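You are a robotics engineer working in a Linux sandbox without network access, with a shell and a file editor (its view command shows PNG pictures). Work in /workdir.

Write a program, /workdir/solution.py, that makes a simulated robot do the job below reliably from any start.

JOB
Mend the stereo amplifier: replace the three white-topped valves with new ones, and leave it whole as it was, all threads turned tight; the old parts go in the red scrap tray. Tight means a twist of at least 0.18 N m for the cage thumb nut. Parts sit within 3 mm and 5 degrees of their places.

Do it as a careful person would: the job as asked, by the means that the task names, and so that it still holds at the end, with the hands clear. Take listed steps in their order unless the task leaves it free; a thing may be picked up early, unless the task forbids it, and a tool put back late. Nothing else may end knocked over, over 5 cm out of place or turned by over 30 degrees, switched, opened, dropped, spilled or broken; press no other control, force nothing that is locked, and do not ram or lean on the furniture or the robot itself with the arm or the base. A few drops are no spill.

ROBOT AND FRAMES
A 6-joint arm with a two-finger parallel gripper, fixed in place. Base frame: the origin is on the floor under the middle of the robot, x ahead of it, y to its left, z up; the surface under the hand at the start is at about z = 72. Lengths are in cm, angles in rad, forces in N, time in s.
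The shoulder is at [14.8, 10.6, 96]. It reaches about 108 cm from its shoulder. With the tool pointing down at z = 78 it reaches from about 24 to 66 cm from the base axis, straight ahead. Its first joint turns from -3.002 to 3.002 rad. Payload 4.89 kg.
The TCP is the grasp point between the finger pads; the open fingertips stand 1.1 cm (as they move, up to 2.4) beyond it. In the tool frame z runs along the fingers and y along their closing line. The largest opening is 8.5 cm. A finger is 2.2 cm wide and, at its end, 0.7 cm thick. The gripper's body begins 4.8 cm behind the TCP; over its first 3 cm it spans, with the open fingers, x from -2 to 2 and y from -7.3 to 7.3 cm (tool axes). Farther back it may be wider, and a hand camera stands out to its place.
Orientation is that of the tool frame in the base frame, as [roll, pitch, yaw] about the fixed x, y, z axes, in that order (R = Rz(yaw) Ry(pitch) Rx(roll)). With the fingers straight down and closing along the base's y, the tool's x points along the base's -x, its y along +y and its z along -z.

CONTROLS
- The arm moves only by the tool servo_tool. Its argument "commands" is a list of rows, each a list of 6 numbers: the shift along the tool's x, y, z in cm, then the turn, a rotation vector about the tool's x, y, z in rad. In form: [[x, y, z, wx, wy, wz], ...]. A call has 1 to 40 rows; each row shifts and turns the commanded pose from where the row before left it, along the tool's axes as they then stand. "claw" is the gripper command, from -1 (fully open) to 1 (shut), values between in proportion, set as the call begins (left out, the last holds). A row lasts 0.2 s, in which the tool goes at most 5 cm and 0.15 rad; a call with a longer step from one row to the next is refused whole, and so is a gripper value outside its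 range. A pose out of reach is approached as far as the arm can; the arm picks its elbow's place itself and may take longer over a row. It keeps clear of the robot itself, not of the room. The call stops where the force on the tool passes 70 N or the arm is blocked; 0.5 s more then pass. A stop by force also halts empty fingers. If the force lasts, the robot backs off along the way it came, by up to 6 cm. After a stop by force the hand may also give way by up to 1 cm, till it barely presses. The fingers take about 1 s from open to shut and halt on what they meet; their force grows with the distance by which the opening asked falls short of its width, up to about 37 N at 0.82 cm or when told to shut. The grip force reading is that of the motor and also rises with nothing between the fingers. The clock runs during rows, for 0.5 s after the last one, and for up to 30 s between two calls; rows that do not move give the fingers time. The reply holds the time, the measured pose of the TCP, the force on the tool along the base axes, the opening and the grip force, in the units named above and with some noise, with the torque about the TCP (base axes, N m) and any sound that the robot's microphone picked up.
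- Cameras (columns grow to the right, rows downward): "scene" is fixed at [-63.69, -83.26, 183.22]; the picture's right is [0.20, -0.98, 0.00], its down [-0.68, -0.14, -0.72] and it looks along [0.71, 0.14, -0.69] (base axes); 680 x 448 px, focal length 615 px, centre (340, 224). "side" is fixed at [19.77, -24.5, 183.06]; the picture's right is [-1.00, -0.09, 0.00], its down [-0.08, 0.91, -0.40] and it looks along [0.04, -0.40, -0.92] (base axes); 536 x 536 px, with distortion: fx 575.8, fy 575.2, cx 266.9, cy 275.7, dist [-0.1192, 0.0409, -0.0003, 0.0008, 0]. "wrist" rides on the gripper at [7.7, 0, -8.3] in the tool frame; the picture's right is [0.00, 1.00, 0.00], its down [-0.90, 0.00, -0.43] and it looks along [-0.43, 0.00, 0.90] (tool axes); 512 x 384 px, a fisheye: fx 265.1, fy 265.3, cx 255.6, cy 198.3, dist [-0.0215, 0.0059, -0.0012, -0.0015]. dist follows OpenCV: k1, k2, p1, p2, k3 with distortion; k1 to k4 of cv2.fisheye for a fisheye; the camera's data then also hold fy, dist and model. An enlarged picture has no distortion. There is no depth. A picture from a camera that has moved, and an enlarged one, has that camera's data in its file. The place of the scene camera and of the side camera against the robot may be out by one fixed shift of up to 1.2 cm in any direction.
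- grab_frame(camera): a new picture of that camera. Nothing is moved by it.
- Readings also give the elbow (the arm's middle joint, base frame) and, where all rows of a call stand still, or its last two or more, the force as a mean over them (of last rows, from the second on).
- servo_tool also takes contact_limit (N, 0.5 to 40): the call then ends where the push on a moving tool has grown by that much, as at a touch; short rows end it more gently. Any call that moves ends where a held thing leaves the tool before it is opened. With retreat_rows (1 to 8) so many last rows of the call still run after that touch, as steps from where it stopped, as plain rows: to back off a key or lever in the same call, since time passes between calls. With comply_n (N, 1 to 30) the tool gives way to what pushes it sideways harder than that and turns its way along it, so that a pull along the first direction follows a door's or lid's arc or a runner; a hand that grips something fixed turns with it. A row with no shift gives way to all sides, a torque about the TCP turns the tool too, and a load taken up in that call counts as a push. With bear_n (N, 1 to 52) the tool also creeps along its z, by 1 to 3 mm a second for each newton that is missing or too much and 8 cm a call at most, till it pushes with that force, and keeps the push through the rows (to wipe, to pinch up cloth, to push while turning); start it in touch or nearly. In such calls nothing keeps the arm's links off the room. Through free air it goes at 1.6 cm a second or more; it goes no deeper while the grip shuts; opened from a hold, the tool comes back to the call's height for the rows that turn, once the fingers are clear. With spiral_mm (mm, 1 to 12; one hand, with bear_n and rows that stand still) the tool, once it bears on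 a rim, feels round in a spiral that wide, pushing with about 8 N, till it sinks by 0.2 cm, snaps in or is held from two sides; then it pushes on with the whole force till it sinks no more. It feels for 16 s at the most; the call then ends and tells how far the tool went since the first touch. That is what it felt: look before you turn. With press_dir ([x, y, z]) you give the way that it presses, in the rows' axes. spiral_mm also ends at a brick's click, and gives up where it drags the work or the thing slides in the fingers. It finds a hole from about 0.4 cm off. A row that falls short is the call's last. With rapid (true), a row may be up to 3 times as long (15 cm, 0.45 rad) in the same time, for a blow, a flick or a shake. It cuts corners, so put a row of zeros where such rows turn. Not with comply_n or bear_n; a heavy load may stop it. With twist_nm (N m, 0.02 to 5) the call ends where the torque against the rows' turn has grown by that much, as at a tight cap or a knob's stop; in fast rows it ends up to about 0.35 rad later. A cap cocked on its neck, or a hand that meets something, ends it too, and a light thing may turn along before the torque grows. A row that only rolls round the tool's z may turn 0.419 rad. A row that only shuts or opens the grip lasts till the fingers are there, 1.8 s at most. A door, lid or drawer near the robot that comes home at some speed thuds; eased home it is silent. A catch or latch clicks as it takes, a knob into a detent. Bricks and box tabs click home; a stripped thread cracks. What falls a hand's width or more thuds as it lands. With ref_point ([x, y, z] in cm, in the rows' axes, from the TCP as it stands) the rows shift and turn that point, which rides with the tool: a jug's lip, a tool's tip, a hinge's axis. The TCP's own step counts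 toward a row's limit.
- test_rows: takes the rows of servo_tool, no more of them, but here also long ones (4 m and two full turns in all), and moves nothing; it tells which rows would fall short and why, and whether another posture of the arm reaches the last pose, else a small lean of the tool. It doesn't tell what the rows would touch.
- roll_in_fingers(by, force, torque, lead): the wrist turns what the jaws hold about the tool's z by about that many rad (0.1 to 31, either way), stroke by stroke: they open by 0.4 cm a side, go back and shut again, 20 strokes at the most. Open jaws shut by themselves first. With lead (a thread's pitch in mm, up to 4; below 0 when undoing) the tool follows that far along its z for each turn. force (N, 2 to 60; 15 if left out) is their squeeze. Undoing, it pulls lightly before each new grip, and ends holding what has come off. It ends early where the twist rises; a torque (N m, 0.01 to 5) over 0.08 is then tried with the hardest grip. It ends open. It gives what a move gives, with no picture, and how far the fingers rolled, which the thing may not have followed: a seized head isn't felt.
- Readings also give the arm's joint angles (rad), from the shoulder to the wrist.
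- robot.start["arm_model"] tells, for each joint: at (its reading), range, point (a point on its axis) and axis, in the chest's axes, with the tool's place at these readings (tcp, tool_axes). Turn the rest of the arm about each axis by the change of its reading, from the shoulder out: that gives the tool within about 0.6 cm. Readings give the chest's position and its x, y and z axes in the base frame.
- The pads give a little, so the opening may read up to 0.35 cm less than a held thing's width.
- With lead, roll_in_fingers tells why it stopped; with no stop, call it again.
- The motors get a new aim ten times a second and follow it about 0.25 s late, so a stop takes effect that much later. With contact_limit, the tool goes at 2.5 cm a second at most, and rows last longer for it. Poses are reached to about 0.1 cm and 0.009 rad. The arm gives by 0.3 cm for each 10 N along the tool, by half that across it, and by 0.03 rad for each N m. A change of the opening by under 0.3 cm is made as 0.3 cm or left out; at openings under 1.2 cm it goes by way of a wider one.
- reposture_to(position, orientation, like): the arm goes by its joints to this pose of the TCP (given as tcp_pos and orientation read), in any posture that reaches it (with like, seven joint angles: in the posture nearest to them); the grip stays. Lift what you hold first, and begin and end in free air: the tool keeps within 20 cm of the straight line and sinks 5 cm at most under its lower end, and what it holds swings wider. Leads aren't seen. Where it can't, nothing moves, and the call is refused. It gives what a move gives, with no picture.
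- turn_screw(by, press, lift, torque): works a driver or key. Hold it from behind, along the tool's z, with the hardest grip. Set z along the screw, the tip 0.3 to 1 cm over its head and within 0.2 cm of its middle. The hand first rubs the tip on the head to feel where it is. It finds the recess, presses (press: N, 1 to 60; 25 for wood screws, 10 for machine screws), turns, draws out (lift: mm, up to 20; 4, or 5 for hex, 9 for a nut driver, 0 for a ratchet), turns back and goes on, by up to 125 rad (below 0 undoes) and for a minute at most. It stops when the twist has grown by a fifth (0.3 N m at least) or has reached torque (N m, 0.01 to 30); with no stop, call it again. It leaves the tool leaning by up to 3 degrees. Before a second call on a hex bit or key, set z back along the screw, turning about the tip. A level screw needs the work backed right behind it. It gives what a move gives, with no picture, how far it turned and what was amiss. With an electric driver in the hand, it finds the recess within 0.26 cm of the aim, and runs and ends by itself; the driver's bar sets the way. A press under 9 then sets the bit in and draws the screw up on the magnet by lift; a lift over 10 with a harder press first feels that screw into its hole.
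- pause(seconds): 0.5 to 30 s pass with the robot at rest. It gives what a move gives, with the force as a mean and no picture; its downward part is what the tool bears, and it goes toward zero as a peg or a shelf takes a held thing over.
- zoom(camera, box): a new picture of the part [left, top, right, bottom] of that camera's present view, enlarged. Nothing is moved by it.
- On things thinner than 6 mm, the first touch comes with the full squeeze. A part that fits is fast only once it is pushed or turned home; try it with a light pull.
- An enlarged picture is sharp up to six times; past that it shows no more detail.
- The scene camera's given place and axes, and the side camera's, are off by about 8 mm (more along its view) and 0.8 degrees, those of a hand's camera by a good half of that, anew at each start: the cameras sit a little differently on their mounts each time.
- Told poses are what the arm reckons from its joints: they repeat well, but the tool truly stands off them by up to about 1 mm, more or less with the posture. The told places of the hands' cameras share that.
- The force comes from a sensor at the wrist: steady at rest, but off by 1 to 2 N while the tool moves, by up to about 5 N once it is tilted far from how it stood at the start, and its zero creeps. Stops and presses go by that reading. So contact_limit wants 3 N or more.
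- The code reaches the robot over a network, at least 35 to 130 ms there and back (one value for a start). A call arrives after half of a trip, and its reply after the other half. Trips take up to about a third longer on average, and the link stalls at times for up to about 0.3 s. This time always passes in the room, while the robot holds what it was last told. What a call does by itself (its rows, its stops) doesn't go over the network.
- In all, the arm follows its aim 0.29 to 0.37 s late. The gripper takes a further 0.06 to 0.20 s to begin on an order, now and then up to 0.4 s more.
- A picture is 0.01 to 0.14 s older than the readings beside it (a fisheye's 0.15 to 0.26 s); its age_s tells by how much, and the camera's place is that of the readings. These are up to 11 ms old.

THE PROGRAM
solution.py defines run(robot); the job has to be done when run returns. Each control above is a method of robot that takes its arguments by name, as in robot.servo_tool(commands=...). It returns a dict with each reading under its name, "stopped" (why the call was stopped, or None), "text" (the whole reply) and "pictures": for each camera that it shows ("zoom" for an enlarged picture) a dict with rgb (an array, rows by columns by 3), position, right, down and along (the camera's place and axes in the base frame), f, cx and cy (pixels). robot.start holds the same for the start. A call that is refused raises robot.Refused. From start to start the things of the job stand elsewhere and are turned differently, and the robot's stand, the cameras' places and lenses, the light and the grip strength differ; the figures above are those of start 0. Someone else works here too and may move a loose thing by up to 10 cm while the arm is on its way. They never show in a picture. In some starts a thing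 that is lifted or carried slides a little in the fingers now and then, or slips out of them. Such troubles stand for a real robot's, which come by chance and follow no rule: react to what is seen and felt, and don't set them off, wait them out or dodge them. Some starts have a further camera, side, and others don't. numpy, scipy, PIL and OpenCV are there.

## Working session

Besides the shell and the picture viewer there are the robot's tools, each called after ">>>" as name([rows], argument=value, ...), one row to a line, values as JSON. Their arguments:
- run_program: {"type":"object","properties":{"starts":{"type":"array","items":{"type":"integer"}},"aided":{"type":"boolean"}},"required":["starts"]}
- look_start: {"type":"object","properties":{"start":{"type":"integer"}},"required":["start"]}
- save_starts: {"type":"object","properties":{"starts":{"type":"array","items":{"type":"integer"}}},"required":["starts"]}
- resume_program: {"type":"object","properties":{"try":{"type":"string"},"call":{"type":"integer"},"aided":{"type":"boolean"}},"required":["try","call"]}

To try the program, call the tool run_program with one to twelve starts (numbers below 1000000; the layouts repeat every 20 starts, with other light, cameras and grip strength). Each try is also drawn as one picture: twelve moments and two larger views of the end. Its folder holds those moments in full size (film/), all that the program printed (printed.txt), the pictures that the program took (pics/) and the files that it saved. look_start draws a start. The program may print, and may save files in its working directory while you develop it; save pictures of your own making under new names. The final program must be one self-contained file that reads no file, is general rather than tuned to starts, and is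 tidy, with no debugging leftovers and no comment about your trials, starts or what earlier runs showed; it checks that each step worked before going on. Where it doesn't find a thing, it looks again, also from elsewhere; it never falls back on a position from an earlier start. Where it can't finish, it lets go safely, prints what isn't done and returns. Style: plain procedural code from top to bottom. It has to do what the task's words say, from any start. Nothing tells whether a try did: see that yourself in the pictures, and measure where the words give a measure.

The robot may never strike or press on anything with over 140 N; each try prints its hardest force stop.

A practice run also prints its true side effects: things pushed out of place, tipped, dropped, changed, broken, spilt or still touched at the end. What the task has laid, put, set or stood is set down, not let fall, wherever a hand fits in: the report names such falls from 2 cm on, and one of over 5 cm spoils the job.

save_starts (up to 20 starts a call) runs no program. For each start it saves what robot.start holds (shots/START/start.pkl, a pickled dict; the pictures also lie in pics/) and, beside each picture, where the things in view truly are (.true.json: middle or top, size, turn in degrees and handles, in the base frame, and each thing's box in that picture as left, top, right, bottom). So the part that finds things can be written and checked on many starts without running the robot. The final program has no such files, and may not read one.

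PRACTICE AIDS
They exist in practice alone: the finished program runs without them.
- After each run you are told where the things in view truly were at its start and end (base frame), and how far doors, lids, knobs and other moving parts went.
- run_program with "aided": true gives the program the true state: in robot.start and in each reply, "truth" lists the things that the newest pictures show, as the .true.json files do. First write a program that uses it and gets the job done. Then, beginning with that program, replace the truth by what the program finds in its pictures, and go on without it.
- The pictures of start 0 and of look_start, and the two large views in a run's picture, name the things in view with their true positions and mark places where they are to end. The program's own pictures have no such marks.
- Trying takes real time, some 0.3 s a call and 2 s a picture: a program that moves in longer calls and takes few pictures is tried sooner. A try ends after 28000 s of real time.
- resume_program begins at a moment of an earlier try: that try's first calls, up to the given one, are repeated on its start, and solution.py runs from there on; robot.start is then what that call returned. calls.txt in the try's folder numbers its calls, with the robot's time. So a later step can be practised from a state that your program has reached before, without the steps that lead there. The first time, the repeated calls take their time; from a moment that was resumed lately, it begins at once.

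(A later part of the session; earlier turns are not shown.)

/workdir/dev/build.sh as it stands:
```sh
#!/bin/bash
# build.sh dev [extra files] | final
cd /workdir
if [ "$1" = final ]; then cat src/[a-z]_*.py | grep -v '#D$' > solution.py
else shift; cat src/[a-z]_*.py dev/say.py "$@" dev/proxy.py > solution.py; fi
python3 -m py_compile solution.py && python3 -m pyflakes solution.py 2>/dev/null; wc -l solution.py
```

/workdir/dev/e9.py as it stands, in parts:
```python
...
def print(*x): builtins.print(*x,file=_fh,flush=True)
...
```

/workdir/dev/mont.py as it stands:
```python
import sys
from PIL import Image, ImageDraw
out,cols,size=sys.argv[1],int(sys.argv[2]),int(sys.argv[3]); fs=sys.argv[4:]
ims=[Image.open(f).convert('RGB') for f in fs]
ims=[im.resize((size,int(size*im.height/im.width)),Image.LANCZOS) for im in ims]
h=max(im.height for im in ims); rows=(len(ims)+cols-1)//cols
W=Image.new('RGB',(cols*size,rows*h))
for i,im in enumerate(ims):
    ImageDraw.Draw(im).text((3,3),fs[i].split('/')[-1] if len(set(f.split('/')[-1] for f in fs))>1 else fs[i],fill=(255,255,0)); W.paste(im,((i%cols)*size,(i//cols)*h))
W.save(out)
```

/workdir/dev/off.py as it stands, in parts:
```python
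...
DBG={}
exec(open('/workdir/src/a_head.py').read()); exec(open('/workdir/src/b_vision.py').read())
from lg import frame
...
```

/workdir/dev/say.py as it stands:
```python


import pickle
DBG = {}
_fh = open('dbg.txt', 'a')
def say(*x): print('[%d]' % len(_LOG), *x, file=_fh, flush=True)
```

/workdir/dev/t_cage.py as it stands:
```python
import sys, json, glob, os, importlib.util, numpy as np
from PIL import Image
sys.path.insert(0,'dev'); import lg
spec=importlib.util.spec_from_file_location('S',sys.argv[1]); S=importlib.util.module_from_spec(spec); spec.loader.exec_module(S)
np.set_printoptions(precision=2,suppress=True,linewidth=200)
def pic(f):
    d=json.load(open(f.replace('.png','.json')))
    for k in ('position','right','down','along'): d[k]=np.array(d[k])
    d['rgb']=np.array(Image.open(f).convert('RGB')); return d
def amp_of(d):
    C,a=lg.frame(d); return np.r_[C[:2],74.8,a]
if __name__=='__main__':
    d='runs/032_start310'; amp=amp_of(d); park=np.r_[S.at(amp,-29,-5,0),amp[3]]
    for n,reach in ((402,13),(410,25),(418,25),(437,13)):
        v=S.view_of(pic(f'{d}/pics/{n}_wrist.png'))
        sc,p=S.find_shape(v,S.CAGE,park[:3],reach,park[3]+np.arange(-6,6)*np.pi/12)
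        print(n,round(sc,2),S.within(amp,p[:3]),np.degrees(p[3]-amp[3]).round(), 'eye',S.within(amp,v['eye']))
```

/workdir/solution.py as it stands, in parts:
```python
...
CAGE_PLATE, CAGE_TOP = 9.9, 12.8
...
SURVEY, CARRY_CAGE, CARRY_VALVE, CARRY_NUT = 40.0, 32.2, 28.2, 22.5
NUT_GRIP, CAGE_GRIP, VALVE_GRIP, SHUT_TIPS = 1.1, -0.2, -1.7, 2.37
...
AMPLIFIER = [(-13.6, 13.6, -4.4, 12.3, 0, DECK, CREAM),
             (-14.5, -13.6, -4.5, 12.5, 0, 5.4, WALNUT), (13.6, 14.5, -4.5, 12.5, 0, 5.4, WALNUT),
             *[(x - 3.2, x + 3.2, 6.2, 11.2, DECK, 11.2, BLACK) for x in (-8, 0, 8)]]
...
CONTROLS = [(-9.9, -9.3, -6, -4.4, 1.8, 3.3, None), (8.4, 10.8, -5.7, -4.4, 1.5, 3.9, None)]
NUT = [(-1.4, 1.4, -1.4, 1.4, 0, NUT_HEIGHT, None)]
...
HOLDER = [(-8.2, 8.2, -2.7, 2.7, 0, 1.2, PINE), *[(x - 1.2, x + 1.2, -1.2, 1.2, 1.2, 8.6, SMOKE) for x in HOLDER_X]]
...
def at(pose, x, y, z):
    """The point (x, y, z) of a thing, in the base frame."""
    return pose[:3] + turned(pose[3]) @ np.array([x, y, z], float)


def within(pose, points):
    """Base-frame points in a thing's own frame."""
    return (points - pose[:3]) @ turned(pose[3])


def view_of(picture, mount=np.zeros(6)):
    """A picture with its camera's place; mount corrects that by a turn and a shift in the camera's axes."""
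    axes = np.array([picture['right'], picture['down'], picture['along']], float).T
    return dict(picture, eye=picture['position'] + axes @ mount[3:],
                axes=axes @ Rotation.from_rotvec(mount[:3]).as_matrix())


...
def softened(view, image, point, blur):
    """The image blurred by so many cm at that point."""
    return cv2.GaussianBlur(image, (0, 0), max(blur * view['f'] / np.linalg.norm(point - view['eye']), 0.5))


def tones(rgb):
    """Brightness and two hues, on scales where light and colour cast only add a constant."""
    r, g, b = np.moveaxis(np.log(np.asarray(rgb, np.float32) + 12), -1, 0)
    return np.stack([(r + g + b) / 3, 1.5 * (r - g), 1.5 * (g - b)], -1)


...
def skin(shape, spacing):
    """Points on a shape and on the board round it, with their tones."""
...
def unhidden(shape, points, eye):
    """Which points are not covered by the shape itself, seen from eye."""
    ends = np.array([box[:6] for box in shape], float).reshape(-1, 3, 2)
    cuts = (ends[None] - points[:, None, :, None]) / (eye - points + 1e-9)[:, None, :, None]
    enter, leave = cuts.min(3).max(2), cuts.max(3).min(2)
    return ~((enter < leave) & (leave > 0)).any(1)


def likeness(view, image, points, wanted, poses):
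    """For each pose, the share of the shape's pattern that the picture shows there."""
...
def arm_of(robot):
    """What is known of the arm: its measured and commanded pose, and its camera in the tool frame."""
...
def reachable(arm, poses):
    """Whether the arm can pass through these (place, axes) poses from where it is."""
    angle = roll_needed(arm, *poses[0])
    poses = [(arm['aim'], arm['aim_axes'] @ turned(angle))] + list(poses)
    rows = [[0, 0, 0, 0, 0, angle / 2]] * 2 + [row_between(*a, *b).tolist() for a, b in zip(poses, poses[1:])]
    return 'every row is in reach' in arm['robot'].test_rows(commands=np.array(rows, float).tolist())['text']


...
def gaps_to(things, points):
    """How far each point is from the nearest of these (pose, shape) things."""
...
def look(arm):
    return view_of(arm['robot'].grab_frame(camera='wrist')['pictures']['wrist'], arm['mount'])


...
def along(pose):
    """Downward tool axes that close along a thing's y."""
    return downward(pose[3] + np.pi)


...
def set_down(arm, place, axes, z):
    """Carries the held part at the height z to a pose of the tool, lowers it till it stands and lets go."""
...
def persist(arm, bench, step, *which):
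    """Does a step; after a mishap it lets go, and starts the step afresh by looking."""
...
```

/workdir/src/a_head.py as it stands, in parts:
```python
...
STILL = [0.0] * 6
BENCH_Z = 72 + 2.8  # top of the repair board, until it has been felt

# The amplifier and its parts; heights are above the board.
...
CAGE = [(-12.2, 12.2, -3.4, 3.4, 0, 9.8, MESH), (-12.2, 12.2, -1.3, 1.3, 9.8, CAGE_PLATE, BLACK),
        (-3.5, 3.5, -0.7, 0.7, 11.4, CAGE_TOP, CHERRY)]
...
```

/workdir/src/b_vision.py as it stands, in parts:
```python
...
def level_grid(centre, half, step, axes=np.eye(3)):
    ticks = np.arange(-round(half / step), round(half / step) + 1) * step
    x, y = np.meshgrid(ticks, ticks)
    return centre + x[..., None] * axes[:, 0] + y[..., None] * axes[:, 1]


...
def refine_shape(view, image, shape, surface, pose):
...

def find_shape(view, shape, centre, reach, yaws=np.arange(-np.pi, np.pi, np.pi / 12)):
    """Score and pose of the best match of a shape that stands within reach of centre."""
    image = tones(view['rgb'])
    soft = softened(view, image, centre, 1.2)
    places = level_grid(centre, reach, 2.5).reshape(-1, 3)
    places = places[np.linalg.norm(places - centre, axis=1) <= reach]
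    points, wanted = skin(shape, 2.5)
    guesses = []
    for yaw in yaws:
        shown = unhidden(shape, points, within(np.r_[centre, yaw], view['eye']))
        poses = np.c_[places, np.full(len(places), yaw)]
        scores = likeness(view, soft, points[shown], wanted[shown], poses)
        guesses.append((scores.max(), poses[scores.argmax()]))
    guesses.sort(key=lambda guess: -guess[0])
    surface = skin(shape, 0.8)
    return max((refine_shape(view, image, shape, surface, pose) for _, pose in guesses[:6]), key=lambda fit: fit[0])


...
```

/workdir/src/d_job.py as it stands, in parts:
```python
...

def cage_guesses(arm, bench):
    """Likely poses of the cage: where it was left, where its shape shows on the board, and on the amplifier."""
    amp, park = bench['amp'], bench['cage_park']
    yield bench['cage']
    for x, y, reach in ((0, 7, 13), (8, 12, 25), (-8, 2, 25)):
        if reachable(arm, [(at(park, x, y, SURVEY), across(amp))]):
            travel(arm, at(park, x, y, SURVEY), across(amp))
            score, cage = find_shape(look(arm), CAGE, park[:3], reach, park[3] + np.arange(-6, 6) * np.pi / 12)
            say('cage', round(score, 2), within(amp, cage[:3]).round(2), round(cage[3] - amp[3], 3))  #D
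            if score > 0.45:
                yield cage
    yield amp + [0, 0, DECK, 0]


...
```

```bash
cd /workdir && cp -r src dev/src_run032 && cat > dev/t_cage2.py <<'EOF'
import sys; sys.argv=[sys.argv[0],'solution.py']
sys.path.insert(0,'dev')
from t_cage import *
cases=[('032_start310',402),('032_start310',410),('032_start310',418),('032_start310',437),('016_start27',417),('020_start46',422),('021_start45',415),('026_start63',394),('027_start222',396)]
for r,n in cases:
    d='runs/'+r; amp=amp_of(d); v=S.view_of(pic(f'{d}/pics/{n}_wrist.png'))
    image=S.tones(v['rgb']); centre=S.at(amp,-29,-5,0); soft=S.softened(v,image,centre,1.2)
    points,wanted=S.skin(S.CAGE,2.5)
    ys=np.arange(-25,16,2.5); xs=np.arange(-50,-14,2.5); out=np.full(len(ys),-1.)
    for yaw in amp[3]+np.arange(-6,6)*np.pi/12:
        shown=S.unhidden(S.CAGE,points,S.within(np.r_[centre,yaw],v['eye']))
        poses=np.array([np.r_[S.at(amp,x,y,0),yaw] for y in ys for x in xs])
        out=np.maximum(out,S.likeness(v,soft,points[shown],wanted[shown],poses).reshape(len(ys),-1).max(1))
    print(r,n,S.within(amp,v['eye']).round(),out)
print(ys)
EOF
python3 dev/t_cage2.py; python3 dev/mont.py /tmp/mc.png 3 512 runs/016_start27/pics/417_wrist.png runs/020_start46/pics/422_wrist.png runs/021_start45/pics/415_wrist.png runs/026_start63/pics/394_wrist.png runs/027_start222/pics/396_wrist.png runs/032_start310/pics/402_wrist.png
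```

```text
032_start310 402 [-29.  -6.  48.] [0.52 0.52 0.29 0.26 0.24 0.21 0.19 0.26 0.26 0.32 0.33 0.55 0.37 0.3  0.3  0.36 0.43]
032_start310 410 [-21.  -1.  48.] [0.49 0.51 0.67 0.51 0.31 0.19 0.21 0.17 0.17 0.31 0.33 0.41 0.47 0.34 0.24 0.25 0.22]
032_start310 418 [-37. -11.  48.] [0.36 0.19 0.37 0.32 0.17 0.07 0.06 0.1  0.21 0.24 0.3  0.43 0.37 0.28 0.25 0.2  0.2 ]
032_start310 437 [-29.  -6.  48.] [0.52 0.52 0.28 0.26 0.24 0.2  0.19 0.27 0.26 0.32 0.33 0.55 0.37 0.3  0.3  0.33 0.33]
016_start27 417 [-29.  -6.  48.] [0.52 0.52 0.3  0.21 0.22 0.19 0.19 0.21 0.28 0.37 0.42 0.52 0.42 0.34 0.26 0.27 0.42]
020_start46 422 [-29.  -6.  48.] [0.52 0.52 0.27 0.4  0.32 0.23 0.26 0.22 0.23 0.29 0.36 0.4  0.5  0.32 0.33 0.27 0.41]
021_start45 415 [-29.  -6.  48.] [0.52 0.52 0.28 0.27 0.24 0.21 0.19 0.26 0.24 0.32 0.52 0.44 0.32 0.29 0.28 0.41 0.47]
026_start63 394 [-29.  -6.  48.] [0.52 0.52 0.29 0.21 0.22 0.21 0.21 0.24 0.28 0.31 0.45 0.45 0.34 0.29 0.3  0.35 0.46]
027_start222 396 [-29.  -6.  48.] [0.52 0.52 0.29 0.23 0.23 0.2  0.18 0.22 0.24 0.31 0.4  0.5  0.42 0.37 0.32 0.37 0.44]
[-25.  -22.5 -20.  -17.5 -15.  -12.5 -10.   -7.5  -5.   -2.5   0.    2.5   5.    7.5  10.   12.5  15. ]
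```

View /tmp/mc.png

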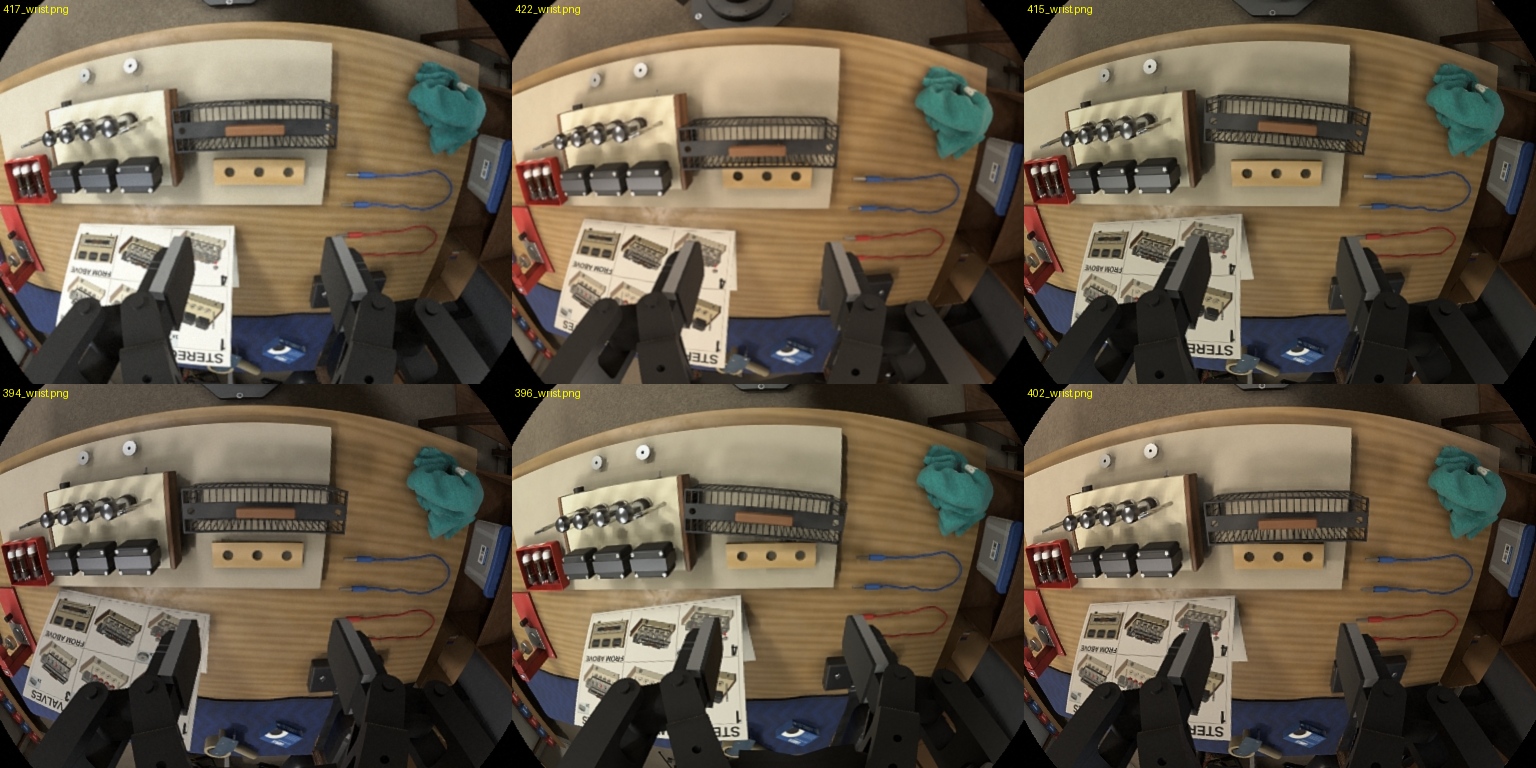

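```bash
cd /workdir && python3 - <<'EOF'
import re
p='src/b_vision.py'; s=open(p).read()
old=s[s.index("def find_shape("):s.index("    points, wanted = skin(shape, 2.5)")]
new='''def find_shape(view, shape, centre, reach, yaws=np.arange(-np.pi, np.pi, np.pi / 12), allowed=lambda places: True):
    """Score and pose of the best match of a shape that stands within reach of centre, at an allowed place."""
    image = tones(view['rgb'])
    soft = softened(view, image, centre, 1.2)
    places = level_grid(centre, reach, 2.5).reshape(-1, 3)
    places = places[(np.linalg.norm(places - centre, axis=1) <= reach) & allowed(places)]
'''
s=s.replace(old,new)
old="    return max((refine_shape(view, image, shape, surface, pose) for _, pose in guesses[:6]), key=lambda fit: fit[0])\n"
new='''    fits = [refine_shape(view, image, shape, surface, pose) for _, pose in guesses[:6]]
    return max(((score * allowed(pose[:3]), pose) for score, pose in fits), key=lambda fit: fit[0])
'''
assert old in s; s=s.replace(old,new); open(p,'w').write(s)
p='src/a_head.py'; s=open(p).read()
old="BENCH_Z = 72 + 2.8  # top of the repair board, until it has been felt\n"
assert old in s
s=s.replace(old,old+"BOARD_DEPTH = (-14, 19)  # where the board begins and ends along the amplifier's y\n"); open(p,'w').write(s)
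p='src/d_job.py'; s=open(p).read()
old="            score, cage = find_shape(look(arm), CAGE, park[:3], reach, park[3] + np.arange(-6, 6) * np.pi / 12)\n"
new='''            score, cage = find_shape(look(arm), CAGE, park[:3], reach, park[3] + np.arange(-6, 6) * np.pi / 12,
                                     lambda places: on_board(amp, places))
'''
assert old in s; s=s.replace(old,new)
old="def cage_guesses(arm, bench):\n"
new='''def on_board(amp, places):
    depth = within(amp, places)[..., 1]
    return (BOARD_DEPTH[0] < depth) & (depth < BOARD_DEPTH[1])


'''+old
s=s.replace(old,new); open(p,'w').write(s)
EOF
cat src/[a-z]_*.py | grep -v '#D$' > /tmp/new_final.py; diff solution.py /tmp/new_final.py
cat > dev/t_cage3.py <<'EOF'
import sys; sys.argv=[sys.argv[0],'/tmp/new_final.py']
sys.path.insert(0,'dev')
from t_cage import *
cases=[('032_start310',402),('032_start310',410),('032_start310',418),('032_start310',437),('016_start27',417),('020_start46',422),('021_start45',415),('026_start63',394),('027_start222',396)]
rng=np.random.default_rng(0)
for r,n in cases:
    d='runs/'+r; amp=amp_of(d); v=S.view_of(pic(f'{d}/pics/{n}_wrist.png'))
    for reach in (13,25):
        out=[]
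        for k in range(6):
            park=np.r_[S.at(amp,-29+rng.uniform(-1.3,1.3),-5+rng.uniform(-1.3,1.3),0),amp[3]+rng.uniform(-.05,.05)]
            sc,p=S.find_shape(v,S.CAGE,park[:3],reach,park[3]+np.arange(-6,6)*np.pi/12,lambda q:S.on_board(amp,q))
            out.append('%.2f(%.0f,%.0f)'%(sc,*S.within(amp,p[:3])[:2]))
        print(r,n,reach,*out)
EOF
python3 dev/t_cage3.py
```

```text
14a15
> BOARD_DEPTH = (-14, 19)  # where the board begins and ends along the amplifier's y
180,181c181,182
< def find_shape(view, shape, centre, reach, yaws=np.arange(-np.pi, np.pi, np.pi / 12)):
<     """Score and pose of the best match of a shape that stands within reach of centre."""
---
> def find_shape(view, shape, centre, reach, yaws=np.arange(-np.pi, np.pi, np.pi / 12), allowed=lambda places: True):
>     """Score and pose of the best match of a shape that stands within reach of centre, at an allowed place."""
185c186
<     places = places[np.linalg.norm(places - centre, axis=1) <= reach]
---
>     places = places[(np.linalg.norm(places - centre, axis=1) <= reach) & allowed(places)]
195c196,197
<     return max((refine_shape(view, image, shape, surface, pose) for _, pose in guesses[:6]), key=lambda fit: fit[0])
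---
>     fits = [refine_shape(view, image, shape, surface, pose) for _, pose in guesses[:6]]
>     return max(((score * allowed(pose[:3]), pose) for score, pose in fits), key=lambda fit: fit[0])
1027a1030,1034
> def on_board(amp, places):
>     depth = within(amp, places)[..., 1]
>     return (BOARD_DEPTH[0] < depth) & (depth < BOARD_DEPTH[1])
> 
> 
1035c1042,1043
<             score, cage = find_shape(look(arm), CAGE, park[:3], reach, park[3] + np.arange(-6, 6) * np.pi / 12)
---
>             score, cage = find_shape(look(arm), CAGE, park[:3], reach, park[3] + np.arange(-6, 6) * np.pi / 12,
>                                      lambda places: on_board(amp, places))
032_start310 402 13 0.67(-31,2) 0.67(-31,2) 0.67(-31,2) 0.67(-31,2) 0.67(-31,2) 0.67(-31,2)
032_start310 402 25 0.67(-31,2) 0.67(-31,2) 0.67(-31,2) 0.67(-31,2) 0.67(-31,2) 0.67(-31,2)
032_start310 410 13 0.52(-32,2) 0.51(-27,3) 0.51(-27,3) 0.51(-27,3) 0.51(-27,3) 0.50(-27,3)
032_start310 410 25 0.50(-27,3) 0.50(-26,3) 0.52(-32,2) 0.53(-32,2) 0.50(-27,3) 0.50(-27,3)
032_start310 418 13 0.51(-30,2) 0.51(-30,2) 0.51(-30,2) 0.51(-30,2) 0.51(-30,2) 0.51(-30,2)
032_start310 418 25 0.51(-31,2) 0.51(-30,2) 0.51(-30,2) 0.51(-30,2) 0.51(-30,2) 0.51(-30,2)
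032_start310 437 13 0.67(-31,2) 0.67(-31,2) 0.67(-31,2) 0.67(-31,2) 0.67(-31,2) 0.67(-31,2)
032_start310 437 25 0.67(-31,2) 0.67(-31,2) 0.67(-31,2) 0.67(-31,2) 0.67(-31,2) 0.67(-31,2)
016_start27 417 13 0.73(-29,1) 0.72(-29,1) 0.72(-29,1) 0.72(-29,1) 0.72(-29,1) 0.72(-29,1)
016_start27 417 25 0.72(-29,1) 0.72(-29,1) 0.73(-29,1) 0.73(-29,1) 0.72(-29,1) 0.72(-29,1)
020_start46 422 13 0.66(-27,4) 0.66(-27,4) 0.66(-27,4) 0.66(-27,4) 0.66(-27,4) 0.66(-27,4)
020_start46 422 25 0.66(-27,4) 0.66(-27,4) 0.66(-27,4) 0.66(-27,4) 0.66(-27,4) 0.64(-27,4)
021_start45 415 13 0.72(-31,1) 0.72(-31,1) 0.72(-31,1) 0.72(-30,1) 0.72(-30,1) 0.70(-30,1)
021_start45 415 25 0.70(-30,1) 0.72(-30,1) 0.72(-31,1) 0.72(-30,1) 0.72(-31,1) 0.72(-31,1)
026_start63 394 13 0.66(-31,1) 0.66(-31,1) 0.62(-31,1) 0.66(-31,1) 0.65(-30,1) 0.66(-31,1)
026_start63 394 25 0.66(-31,1) 0.65(-30,1) 0.66(-31,1) 0.66(-31,1) 0.62(-31,1) 0.66(-31,1)
027_start222 396 13 0.67(-28,2) 0.66(-28,2) 0.66(-28,2) 0.66(-28,2) 0.66(-28,2) 0.66(-29,2)
027_start222 396 25 0.67(-29,2) 0.66(-29,2) 0.67(-29,2) 0.66(-28,2) 0.66(-28,2) 0.66(-28,2)
```

```bash
cd /workdir && cat > dev/e21.py <<'EOF'


_cage_guesses, _used = cage_guesses, []
def cage_guesses(arm, bench):
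    for guess in _cage_guesses(arm, bench):
        _used.append(within(bench['amp'], guess[:3])[:2].round(1).tolist())
        yield guess


def run(robot):
    arm, bench = arm_of(robot), {}
    rng = np.random.default_rng(int(abs(sum(robot.start['pictures']['wrist']['position'])) * 1000) + 3)
    persist(arm, bench, survey_bench)
    for index in (0, 1):
        persist(arm, bench, remove_nut, index)
    persist(arm, bench, take_cage)
    amp, park = bench['amp'], bench['cage_park']; z = amp[2] + CARRY_CAGE
    things = [(amp, AMPLIFIER + CONTROLS), (bench['holder'], HOLDER)] + [(np.r_[n, 0], NUT) for n in bench['nuts']]
    for k in range(6):
        for _ in range(500):
            r, a = rng.uniform(4, 10), rng.uniform(0, 6.28)
            pose = np.r_[at(park, r * np.cos(a), r * np.sin(a), 0), park[3] + rng.uniform(-0.4, 0.4)]
            pts = np.array([at(pose, x, y, 0.5) for x in np.linspace(-12.2, 12.2, 25) for y in (-3.4, 0, 3.4)])
            loc = within(amp, pose[:3])
            if gaps_to(things, pts).min() > 0.7 and loc[1] > -10 and abs(loc[0]) < 37 and reachable(arm, [(at(pose, 0, 0, h), along(pose)) for h in (CARRY_CAGE, 12)]):
                break
        set_down(arm, at(pose, 0, 0, CAGE_TOP + CAGE_GRIP), along(pose), z)
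        _used.clear()
        try:
            persist(arm, bench, take_cage)
            print('case', loc[:2].round(1), round(np.degrees(pose[3] - amp[3])), _used[1:])
        except Mishap as m:
            print('FAILED', loc[:2].round(1), round(np.degrees(pose[3] - amp[3])), _used[1:5]); return
    set_down(arm, *arm['refuge'])
EOF
dev/build.sh dev dev/e21.py
```

```text
1431 solution.py
```

>>> run_program(starts=[40,43,46,50,55,57], aided=true)

```text
start 40: the program ran to its end; ended at 691 s after 339 calls; force stops 0; side effects: none; picture: runs/033_start40/film.png
truly, at the start (base frame, cm): valve cage middle [22.6, -60.8, 86.4], turned -135.0 degrees; mirror-topped valve middle [55.2, -44.5, 79.6], turned -135.0 degrees; mirror-topped valve middle [51.3, -48.4, 79.6], turned -135.0 degrees; mirror-topped valve middle [21.0, -62.4, 84.4], turned -135.0 degrees; mirror-topped valve middle [47.4, -52.3, 79.6], turned -135.0 degrees; cage thumb nut middle [30.3, -53.2, 90.6], turned -135.0 degrees; cage thumb nut middle [15.0, -68.4, 90.6], turned -135.0 degrees; white-topped valve middle [27.5, -55.9, 84.4], turned -135.0 degrees; white-topped valve middle [24.3, -59.2, 84.4], turned -135.0 degrees; white-topped valve middle [17.8, -65.7, 84.4], turned -135.0 degrees; scrap top [9.6, -90.2, 75.2], turned -135.0 degrees
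truly, at the end (base frame, cm): valve cage middle [39.6, -36.8, 81.2], turned -135.0 degrees; mirror-topped valve middle [55.2, -44.5, 79.6], turned -135.0 degrees; mirror-topped valve middle [51.3, -48.4, 79.6], turned -135.0 degrees; mirror-topped valve middle [21.0, -62.4, 84.4], turned -135.0 degrees; mirror-topped valve middle [47.4, -52.3, 79.6], turned -135.0 degrees; cage thumb nut middle [19.4, -49.8, 75.5], turned -139.0 degrees; cage thumb nut middle [11.7, -57.6, 75.5], turned -119.0 degrees; white-topped valve middle [27.5, -55.9, 84.4], turned -135.0 degrees; white-topped valve middle [24.3, -59.2, 84.4], turned -135.0 degrees; white-topped valve middle [17.8, -65.7, 84.4], turned -135.0 degrees; scrap top [9.6, -90.2, 75.2], turned -135.0 degrees; stereo amplifier middle [25.1, -63.3, 83.1], turned -135.0 degrees; beige repair board middle [24.8, -62.9, 74.0], turned -135.0 degrees; blue lead plug middle [68.4, -33.4, 72.7], turned 137.0 degrees
case [-30.6  -9. ] -18 [[-30.8, -9.2]]
case [-25.1  -7.8] -7 [[-25.2, -8.0]]
case [-36.6   0.8] 15 [[-36.5, 0.9]]
case [-31.1   1.4] -7 [[-31.4, 1.5]]
case [-28.3  -9.5] -10 [[-28.4, -9.6]]
case [-30.3  -0.2] 3 [[-30.6, -0.1]]

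start 43: the program ran to its end; ended at 715 s after 362 calls; force stops 0; side effects: none; picture: runs/033_start43/film.png
truly, at the start (base frame, cm): valve cage middle [26.2, -57.3, 86.4], turned -135.0 degrees; mirror-topped valve middle [58.7, -41.0, 79.6], turned -135.0 degrees; mirror-topped valve middle [54.8, -44.9, 79.6], turned -135.0 degrees; mirror-topped valve middle [24.5, -58.9, 84.4], turned -135.0 degrees; mirror-topped valve middle [50.9, -48.8, 79.6], turned -135.0 degrees; cage thumb nut middle [33.8, -49.6, 90.6], turned -135.0 degrees; cage thumb nut middle [18.5, -64.9, 90.6], turned -135.0 degrees; white-topped valve middle [31.1, -52.4, 84.4], turned -135.0 degrees; white-topped valve middle [27.8, -55.6, 84.4], turned -135.0 degrees; white-topped valve middle [21.3, -62.2, 84.4], turned -135.0 degrees; scrap top [13.1, -86.6, 75.2], turned -135.0 degrees; red scrap tray middle [13.1, -86.6, 76.5], turned -135.0 degrees
truly, at the end (base frame, cm): valve cage middle [43.2, -33.2, 81.2], turned -135.0 degrees; mirror-topped valve middle [58.7, -41.0, 79.6], turned -135.0 degrees; mirror-topped valve middle [54.8, -44.9, 79.6], turned -135.0 degrees; mirror-topped valve middle [24.5, -58.9, 84.4], turned -135.0 degrees; mirror-topped valve middle [50.9, -48.8, 79.6], turned -135.0 degrees; cage thumb nut middle [23.0, -46.3, 75.5], turned -149.0 degrees; cage thumb nut middle [15.2, -54.1, 75.5], turned -123.0 degrees; white-topped valve middle [31.1, -52.4, 84.4], turned -135.0 degrees; white-topped valve middle [27.8, -55.6, 84.4], turned -135.0 degrees; white-topped valve middle [21.3, -62.1, 84.4], turned -135.0 degrees; scrap top [13.1, -86.6, 75.2], turned -135.0 degrees; stereo amplifier middle [28.6, -59.7,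 83.1], turned -135.0 degrees; beige repair board middle [28.3, -59.4, 74.0], turned -135.0 degrees; blue lead plug middle [71.9, -29.9, 72.7], turned 137.0 degrees
case [-33.2  -3.5] 4 [[-33.1, -3.3]]
Setback in take_cage: the cage has moved.
case [-34.5  -0.6] -19 [[-34.5, -0.5], [-34.6, -0.6], [-29.7, -7.3]]
case [-36.6  -7.4] -17 [[-36.6, -7.5]]
case [-35.   -3.4] -1 [[-34.9, -3.2]]
case [-30.7   2.6] 0 [[-30.5, 2.6]]
case [-31.8  -1.7] 16 [[-31.9, -1.6]]

start 46: the program ran to its end; ended at 677 s after 339 calls; force stops 0; side effects: none; picture: runs/033_start46/film.png
truly, at the start (base frame, cm): valve cage middle [22.6, -46.7, 86.4], turned -135.0 degrees; mirror-topped valve middle [55.2, -30.4, 79.6], turned -135.0 degrees; mirror-topped valve middle [51.3, -34.3, 79.6], turned -135.0 degrees; mirror-topped valve middle [21.0, -48.3, 84.4], turned -135.0 degrees; mirror-topped valve middle [47.4, -38.2, 79.6], turned -135.0 degrees; cage thumb nut middle [30.3, -39.0, 90.6], turned -135.0 degrees; cage thumb nut middle [15.0, -54.3, 90.6], turned -135.0 degrees; white-topped valve middle [27.5, -41.8, 84.4], turned -135.0 degrees; white-topped valve middle [24.3, -45.0, 84.4], turned -135.0 degrees; white-topped valve middle [17.8, -51.5, 84.4], turned -135.0 degrees; scrap top [9.6, -76.0, 75.2], turned -135.0 degrees; stereo amplifier middle [25.1, -49.1, 83.1], turned -135.0 degrees
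truly, at the end (base frame, cm): valve cage middle [39.6, -22.6, 81.2], turned -135.0 degrees; mirror-topped valve middle [55.2, -30.4, 79.6], turned -135.0 degrees; mirror-topped valve middle [51.3, -34.3, 79.6], turned -135.0 degrees; mirror-topped valve middle [21.0, -48.3, 84.4], turned -135.0 degrees; mirror-topped valve middle [47.4, -38.2, 79.6], turned -135.0 degrees; cage thumb nut middle [19.4, -35.6, 75.5], turned -146.0 degrees; cage thumb nut middle [11.6, -43.5, 75.5], turned -119.0 degrees; white-topped valve middle [27.5, -41.8, 84.4], turned -135.0 degrees; white-topped valve middle [24.3, -45.0, 84.4], turned -135.0 degrees; white-topped valve middle [17.8, -51.5, 84.4], turned -135.0 degrees; stereo amplifier middle [25.1, -49.1, 83.1], turned -135.0 degrees; beige repair board middle [24.8, -48.8, 74.0], turned -135.0 degrees; blue lead plug middle [68.4, -19.3, 72.7], turned 137.0 degrees
case [-29.3  -0.9] -22 [[-29.3, -0.8]]
case [-31.5  -8.2] -22 [[-31.4, -8.3]]
case [-32.3   3. ] -4 [[-32.4, 3.0]]
case [-27.5  -9.6] -7 [[-27.7, -9.9]]
case [-34.3  -6.5] 14 [[-34.2, -6.6]]
case [-29.1   0.9] -11 [[-28.8, 0.9]]

start 50: the program ran to its end; ended at 700 s after 341 calls; force stops 0; side effects: none; picture: runs/033_start50/film.png
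truly, at the start (base frame, cm): valve cage middle [29.7, -60.8, 86.4], turned -135.0 degrees; mirror-topped valve middle [62.2, -44.5, 79.6], turned -135.0 degrees; mirror-topped valve middle [58.3, -48.4, 79.6], turned -135.0 degrees; mirror-topped valve middle [28.1, -62.4, 84.4], turned -135.0 degrees; mirror-topped valve middle [54.5, -52.3, 79.6], turned -135.0 degrees; cage thumb nut middle [37.3, -53.2, 90.6], turned -135.0 degrees; cage thumb nut middle [22.1, -68.4, 90.6], turned -135.0 degrees; white-topped valve middle [34.6, -55.9, 84.4], turned -135.0 degrees; white-topped valve middle [31.3, -59.2, 84.4], turned -135.0 degrees; white-topped valve middle [24.8, -65.7, 84.4], turned -135.0 degrees; scrap top [16.6, -90.2, 75.2], turned -135.0 degrees; red scrap tray middle [16.6, -90.2, 76.5], turned -135.0 degrees
truly, at the end (base frame, cm): valve cage middle [46.7, -36.8, 81.2], turned -135.0 degrees; mirror-topped valve middle [62.2, -44.5, 79.6], turned -135.0 degrees; mirror-topped valve middle [58.3, -48.4, 79.6], turned -135.0 degrees; mirror-topped valve middle [28.1, -62.4, 84.4], turned -135.0 degrees; mirror-topped valve middle [54.5, -52.3, 79.6], turned -135.0 degrees; cage thumb nut middle [26.5, -49.9, 75.5], turned -150.0 degrees; cage thumb nut middle [18.7, -57.7, 75.5], turned -128.0 degrees; white-topped valve middle [24.8, -65.7, 84.4], turned -135.0 degrees; scrap top [16.6, -90.2, 75.2], turned -135.0 degrees; stereo amplifier middle [32.2, -63.3, 83.1], turned -135.0 degrees; beige repair board middle [31.8, -62.9, 74.0], turned -135.0 degrees; blue lead plug middle [75.5, -33.4, 72.7], turned 137.0 degrees
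case [-35.2  -8.1] -2 [[-34.9, -8.3]]
case [-25.1  -8.7] -10 [[-25.2, -8.8]]
case [-27.9   0. ] 11 [[-27.9, 0.1]]
case [-36.6  -6.3] -23 [[-36.4, -6.5]]
case [-32.3   3.5] 0 [[-32.4, 3.5]]
case [-31.4  -0.6] -20 [[-31.7, -0.4]]

start 55: the program ran to its end; ended at 661 s after 335 calls; force stops 0; side effects: none; picture: runs/033_start55/film.png
truly, at the start (base frame, cm): valve cage middle [60.8, 29.7, 86.4], turned -45.0 degrees; mirror-topped valve middle [44.5, 62.2, 79.6], turned -45.0 degrees; mirror-topped valve middle [48.4, 58.3, 79.6], turned -45.0 degrees; mirror-topped valve middle [62.4, 28.1, 84.4], turned -45.0 degrees; mirror-topped valve middle [52.3, 54.4, 79.6], turned -45.0 degrees; cage thumb nut middle [53.2, 37.3, 90.6], turned -45.0 degrees; cage thumb nut middle [68.4, 22.1, 90.6], turned -45.0 degrees; white-topped valve middle [55.9, 34.6, 84.4], turned -45.0 degrees; white-topped valve middle [59.2, 31.3, 84.4], turned -45.0 degrees; white-topped valve middle [65.7, 24.8, 84.4], turned -45.0 degrees; scrap top [90.2, 16.6, 75.2], turned -45.0 degrees
truly, at the end (base frame, cm): valve cage middle [36.8, 46.7, 81.2], turned -45.0 degrees; mirror-topped valve middle [44.5, 62.2, 79.6], turned -45.0 degrees; mirror-topped valve middle [48.4, 58.3, 79.6], turned -45.0 degrees; mirror-topped valve middle [62.4, 28.1, 84.4], turned -45.0 degrees; mirror-topped valve middle [52.3, 54.4, 79.6], turned -45.0 degrees; cage thumb nut middle [49.8, 26.6, 75.5], turned -58.0 degrees; cage thumb nut middle [57.6, 18.9, 75.5], turned -48.0 degrees; white-topped valve middle [55.9, 34.6, 84.4], turned -45.0 degrees; white-topped valve middle [59.2, 31.3, 84.4], turned -45.0 degrees; white-topped valve middle [65.7, 24.8,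 84.4], turned -45.0 degrees; scrap top [90.2, 16.6, 75.2], turned -45.0 degrees; stereo amplifier middle [63.3, 32.2, 83.1], turned -45.0 degrees; beige repair board middle [62.9, 31.8, 74.0], turned -45.0 degrees; blue lead plug middle [33.4, 75.4, 72.7], turned -133.0 degrees
case [-34.2  -3.4] -2 [[-34.0, -3.4]]
case [-34.1   0.5] -3 [[-33.8, 0.6]]
case [-27.   -8.8] -23 [[-27.1, -8.8]]
case [-35.1  -0.7] 17 [[-35.0, -0.6]]
case [-33.6  -7.1] 18 [[-33.3, -7.0]]
case [-34.1  -5.6] -13 [[-34.0, -5.8]]

start 57: the program ran to its end; ended at 660 s after 357 calls; force stops 0; side effects: none; picture: runs/033_start57/film.png
truly, at the start (base frame, cm): valve cage middle [15.6, -53.7, 86.4], turned -135.0 degrees; mirror-topped valve middle [48.1, -37.5, 79.6], turned -135.0 degrees; mirror-topped valve middle [44.2, -41.4, 79.6], turned -135.0 degrees; mirror-topped valve middle [13.9, -55.4, 84.4], turned -135.0 degrees; mirror-topped valve middle [40.3, -45.2, 79.6], turned -135.0 degrees; cage thumb nut middle [23.2, -46.1, 90.6], turned -135.0 degrees; cage thumb nut middle [7.9, -61.4, 90.6], turned -135.0 degrees; white-topped valve middle [20.4, -48.9, 84.4], turned -135.0 degrees; white-topped valve middle [17.2, -52.1, 84.4], turned -135.0 degrees; white-topped valve middle [10.7, -58.6, 84.4], turned -135.0 degrees; scrap top [2.5, -83.1, 75.2], turned -135.0 degrees; stereo amplifier middle [18.0, -56.2, 83.1], turned -135.0 degrees
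truly, at the end (base frame, cm): valve cage middle [32.6, -29.8, 81.2], turned -135.0 degrees; mirror-topped valve middle [48.1, -37.5, 79.6], turned -135.0 degrees; mirror-topped valve middle [44.2, -41.4, 79.6], turned -135.0 degrees; mirror-topped valve middle [13.9, -55.4, 84.4], turned -135.0 degrees; mirror-topped valve middle [40.3, -45.2, 79.6], turned -135.0 degrees; cage thumb nut middle [12.6, -42.8, 75.5], turned -130.0 degrees; cage thumb nut middle [-0.4, -66.7, 75.5], turned -121.0 degrees; white-topped valve middle [20.5, -48.9, 84.4], turned -135.0 degrees; white-topped valve middle [17.2, -52.1, 84.4], turned -135.0 degrees; white-topped valve middle [10.7, -58.6, 84.4], turned -135.0 degrees; scrap top [2.5, -83.1, 75.2], turned -135.0 degrees; stereo amplifier middle [18.1, -56.2, 83.1], turned -135.0 degrees; beige repair board middle [17.7, -55.9, 74.0], turned -135.0 degrees; blue lead plug middle [61.3, -26.4, 72.7], turned 137.0 degrees
case [-21.6  -6.4] -22 [[-21.5, -6.2]]
case [-25.9  -9. ] -10 [[-25.9, -9.2]]
case [-36.1   1.7] 12 [[-35.8, 1.8]]
case [-29.8   0.9] 19 [[-30.0, 1.0]]
case [-27.7   1.1] -5 [[-27.4, 1.1]]
case [-34.8  -4.3] 0 [[-34.7, -4.2]]
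```

```bash
cd /workdir && dev/build.sh final && cp solution.py dev/solution_run034.py && awk 'length>120' solution.py | wc -l; grep -n "truth\|open(\|#D\|pickle" solution.py
```

```text
1326 solution.py
0
```

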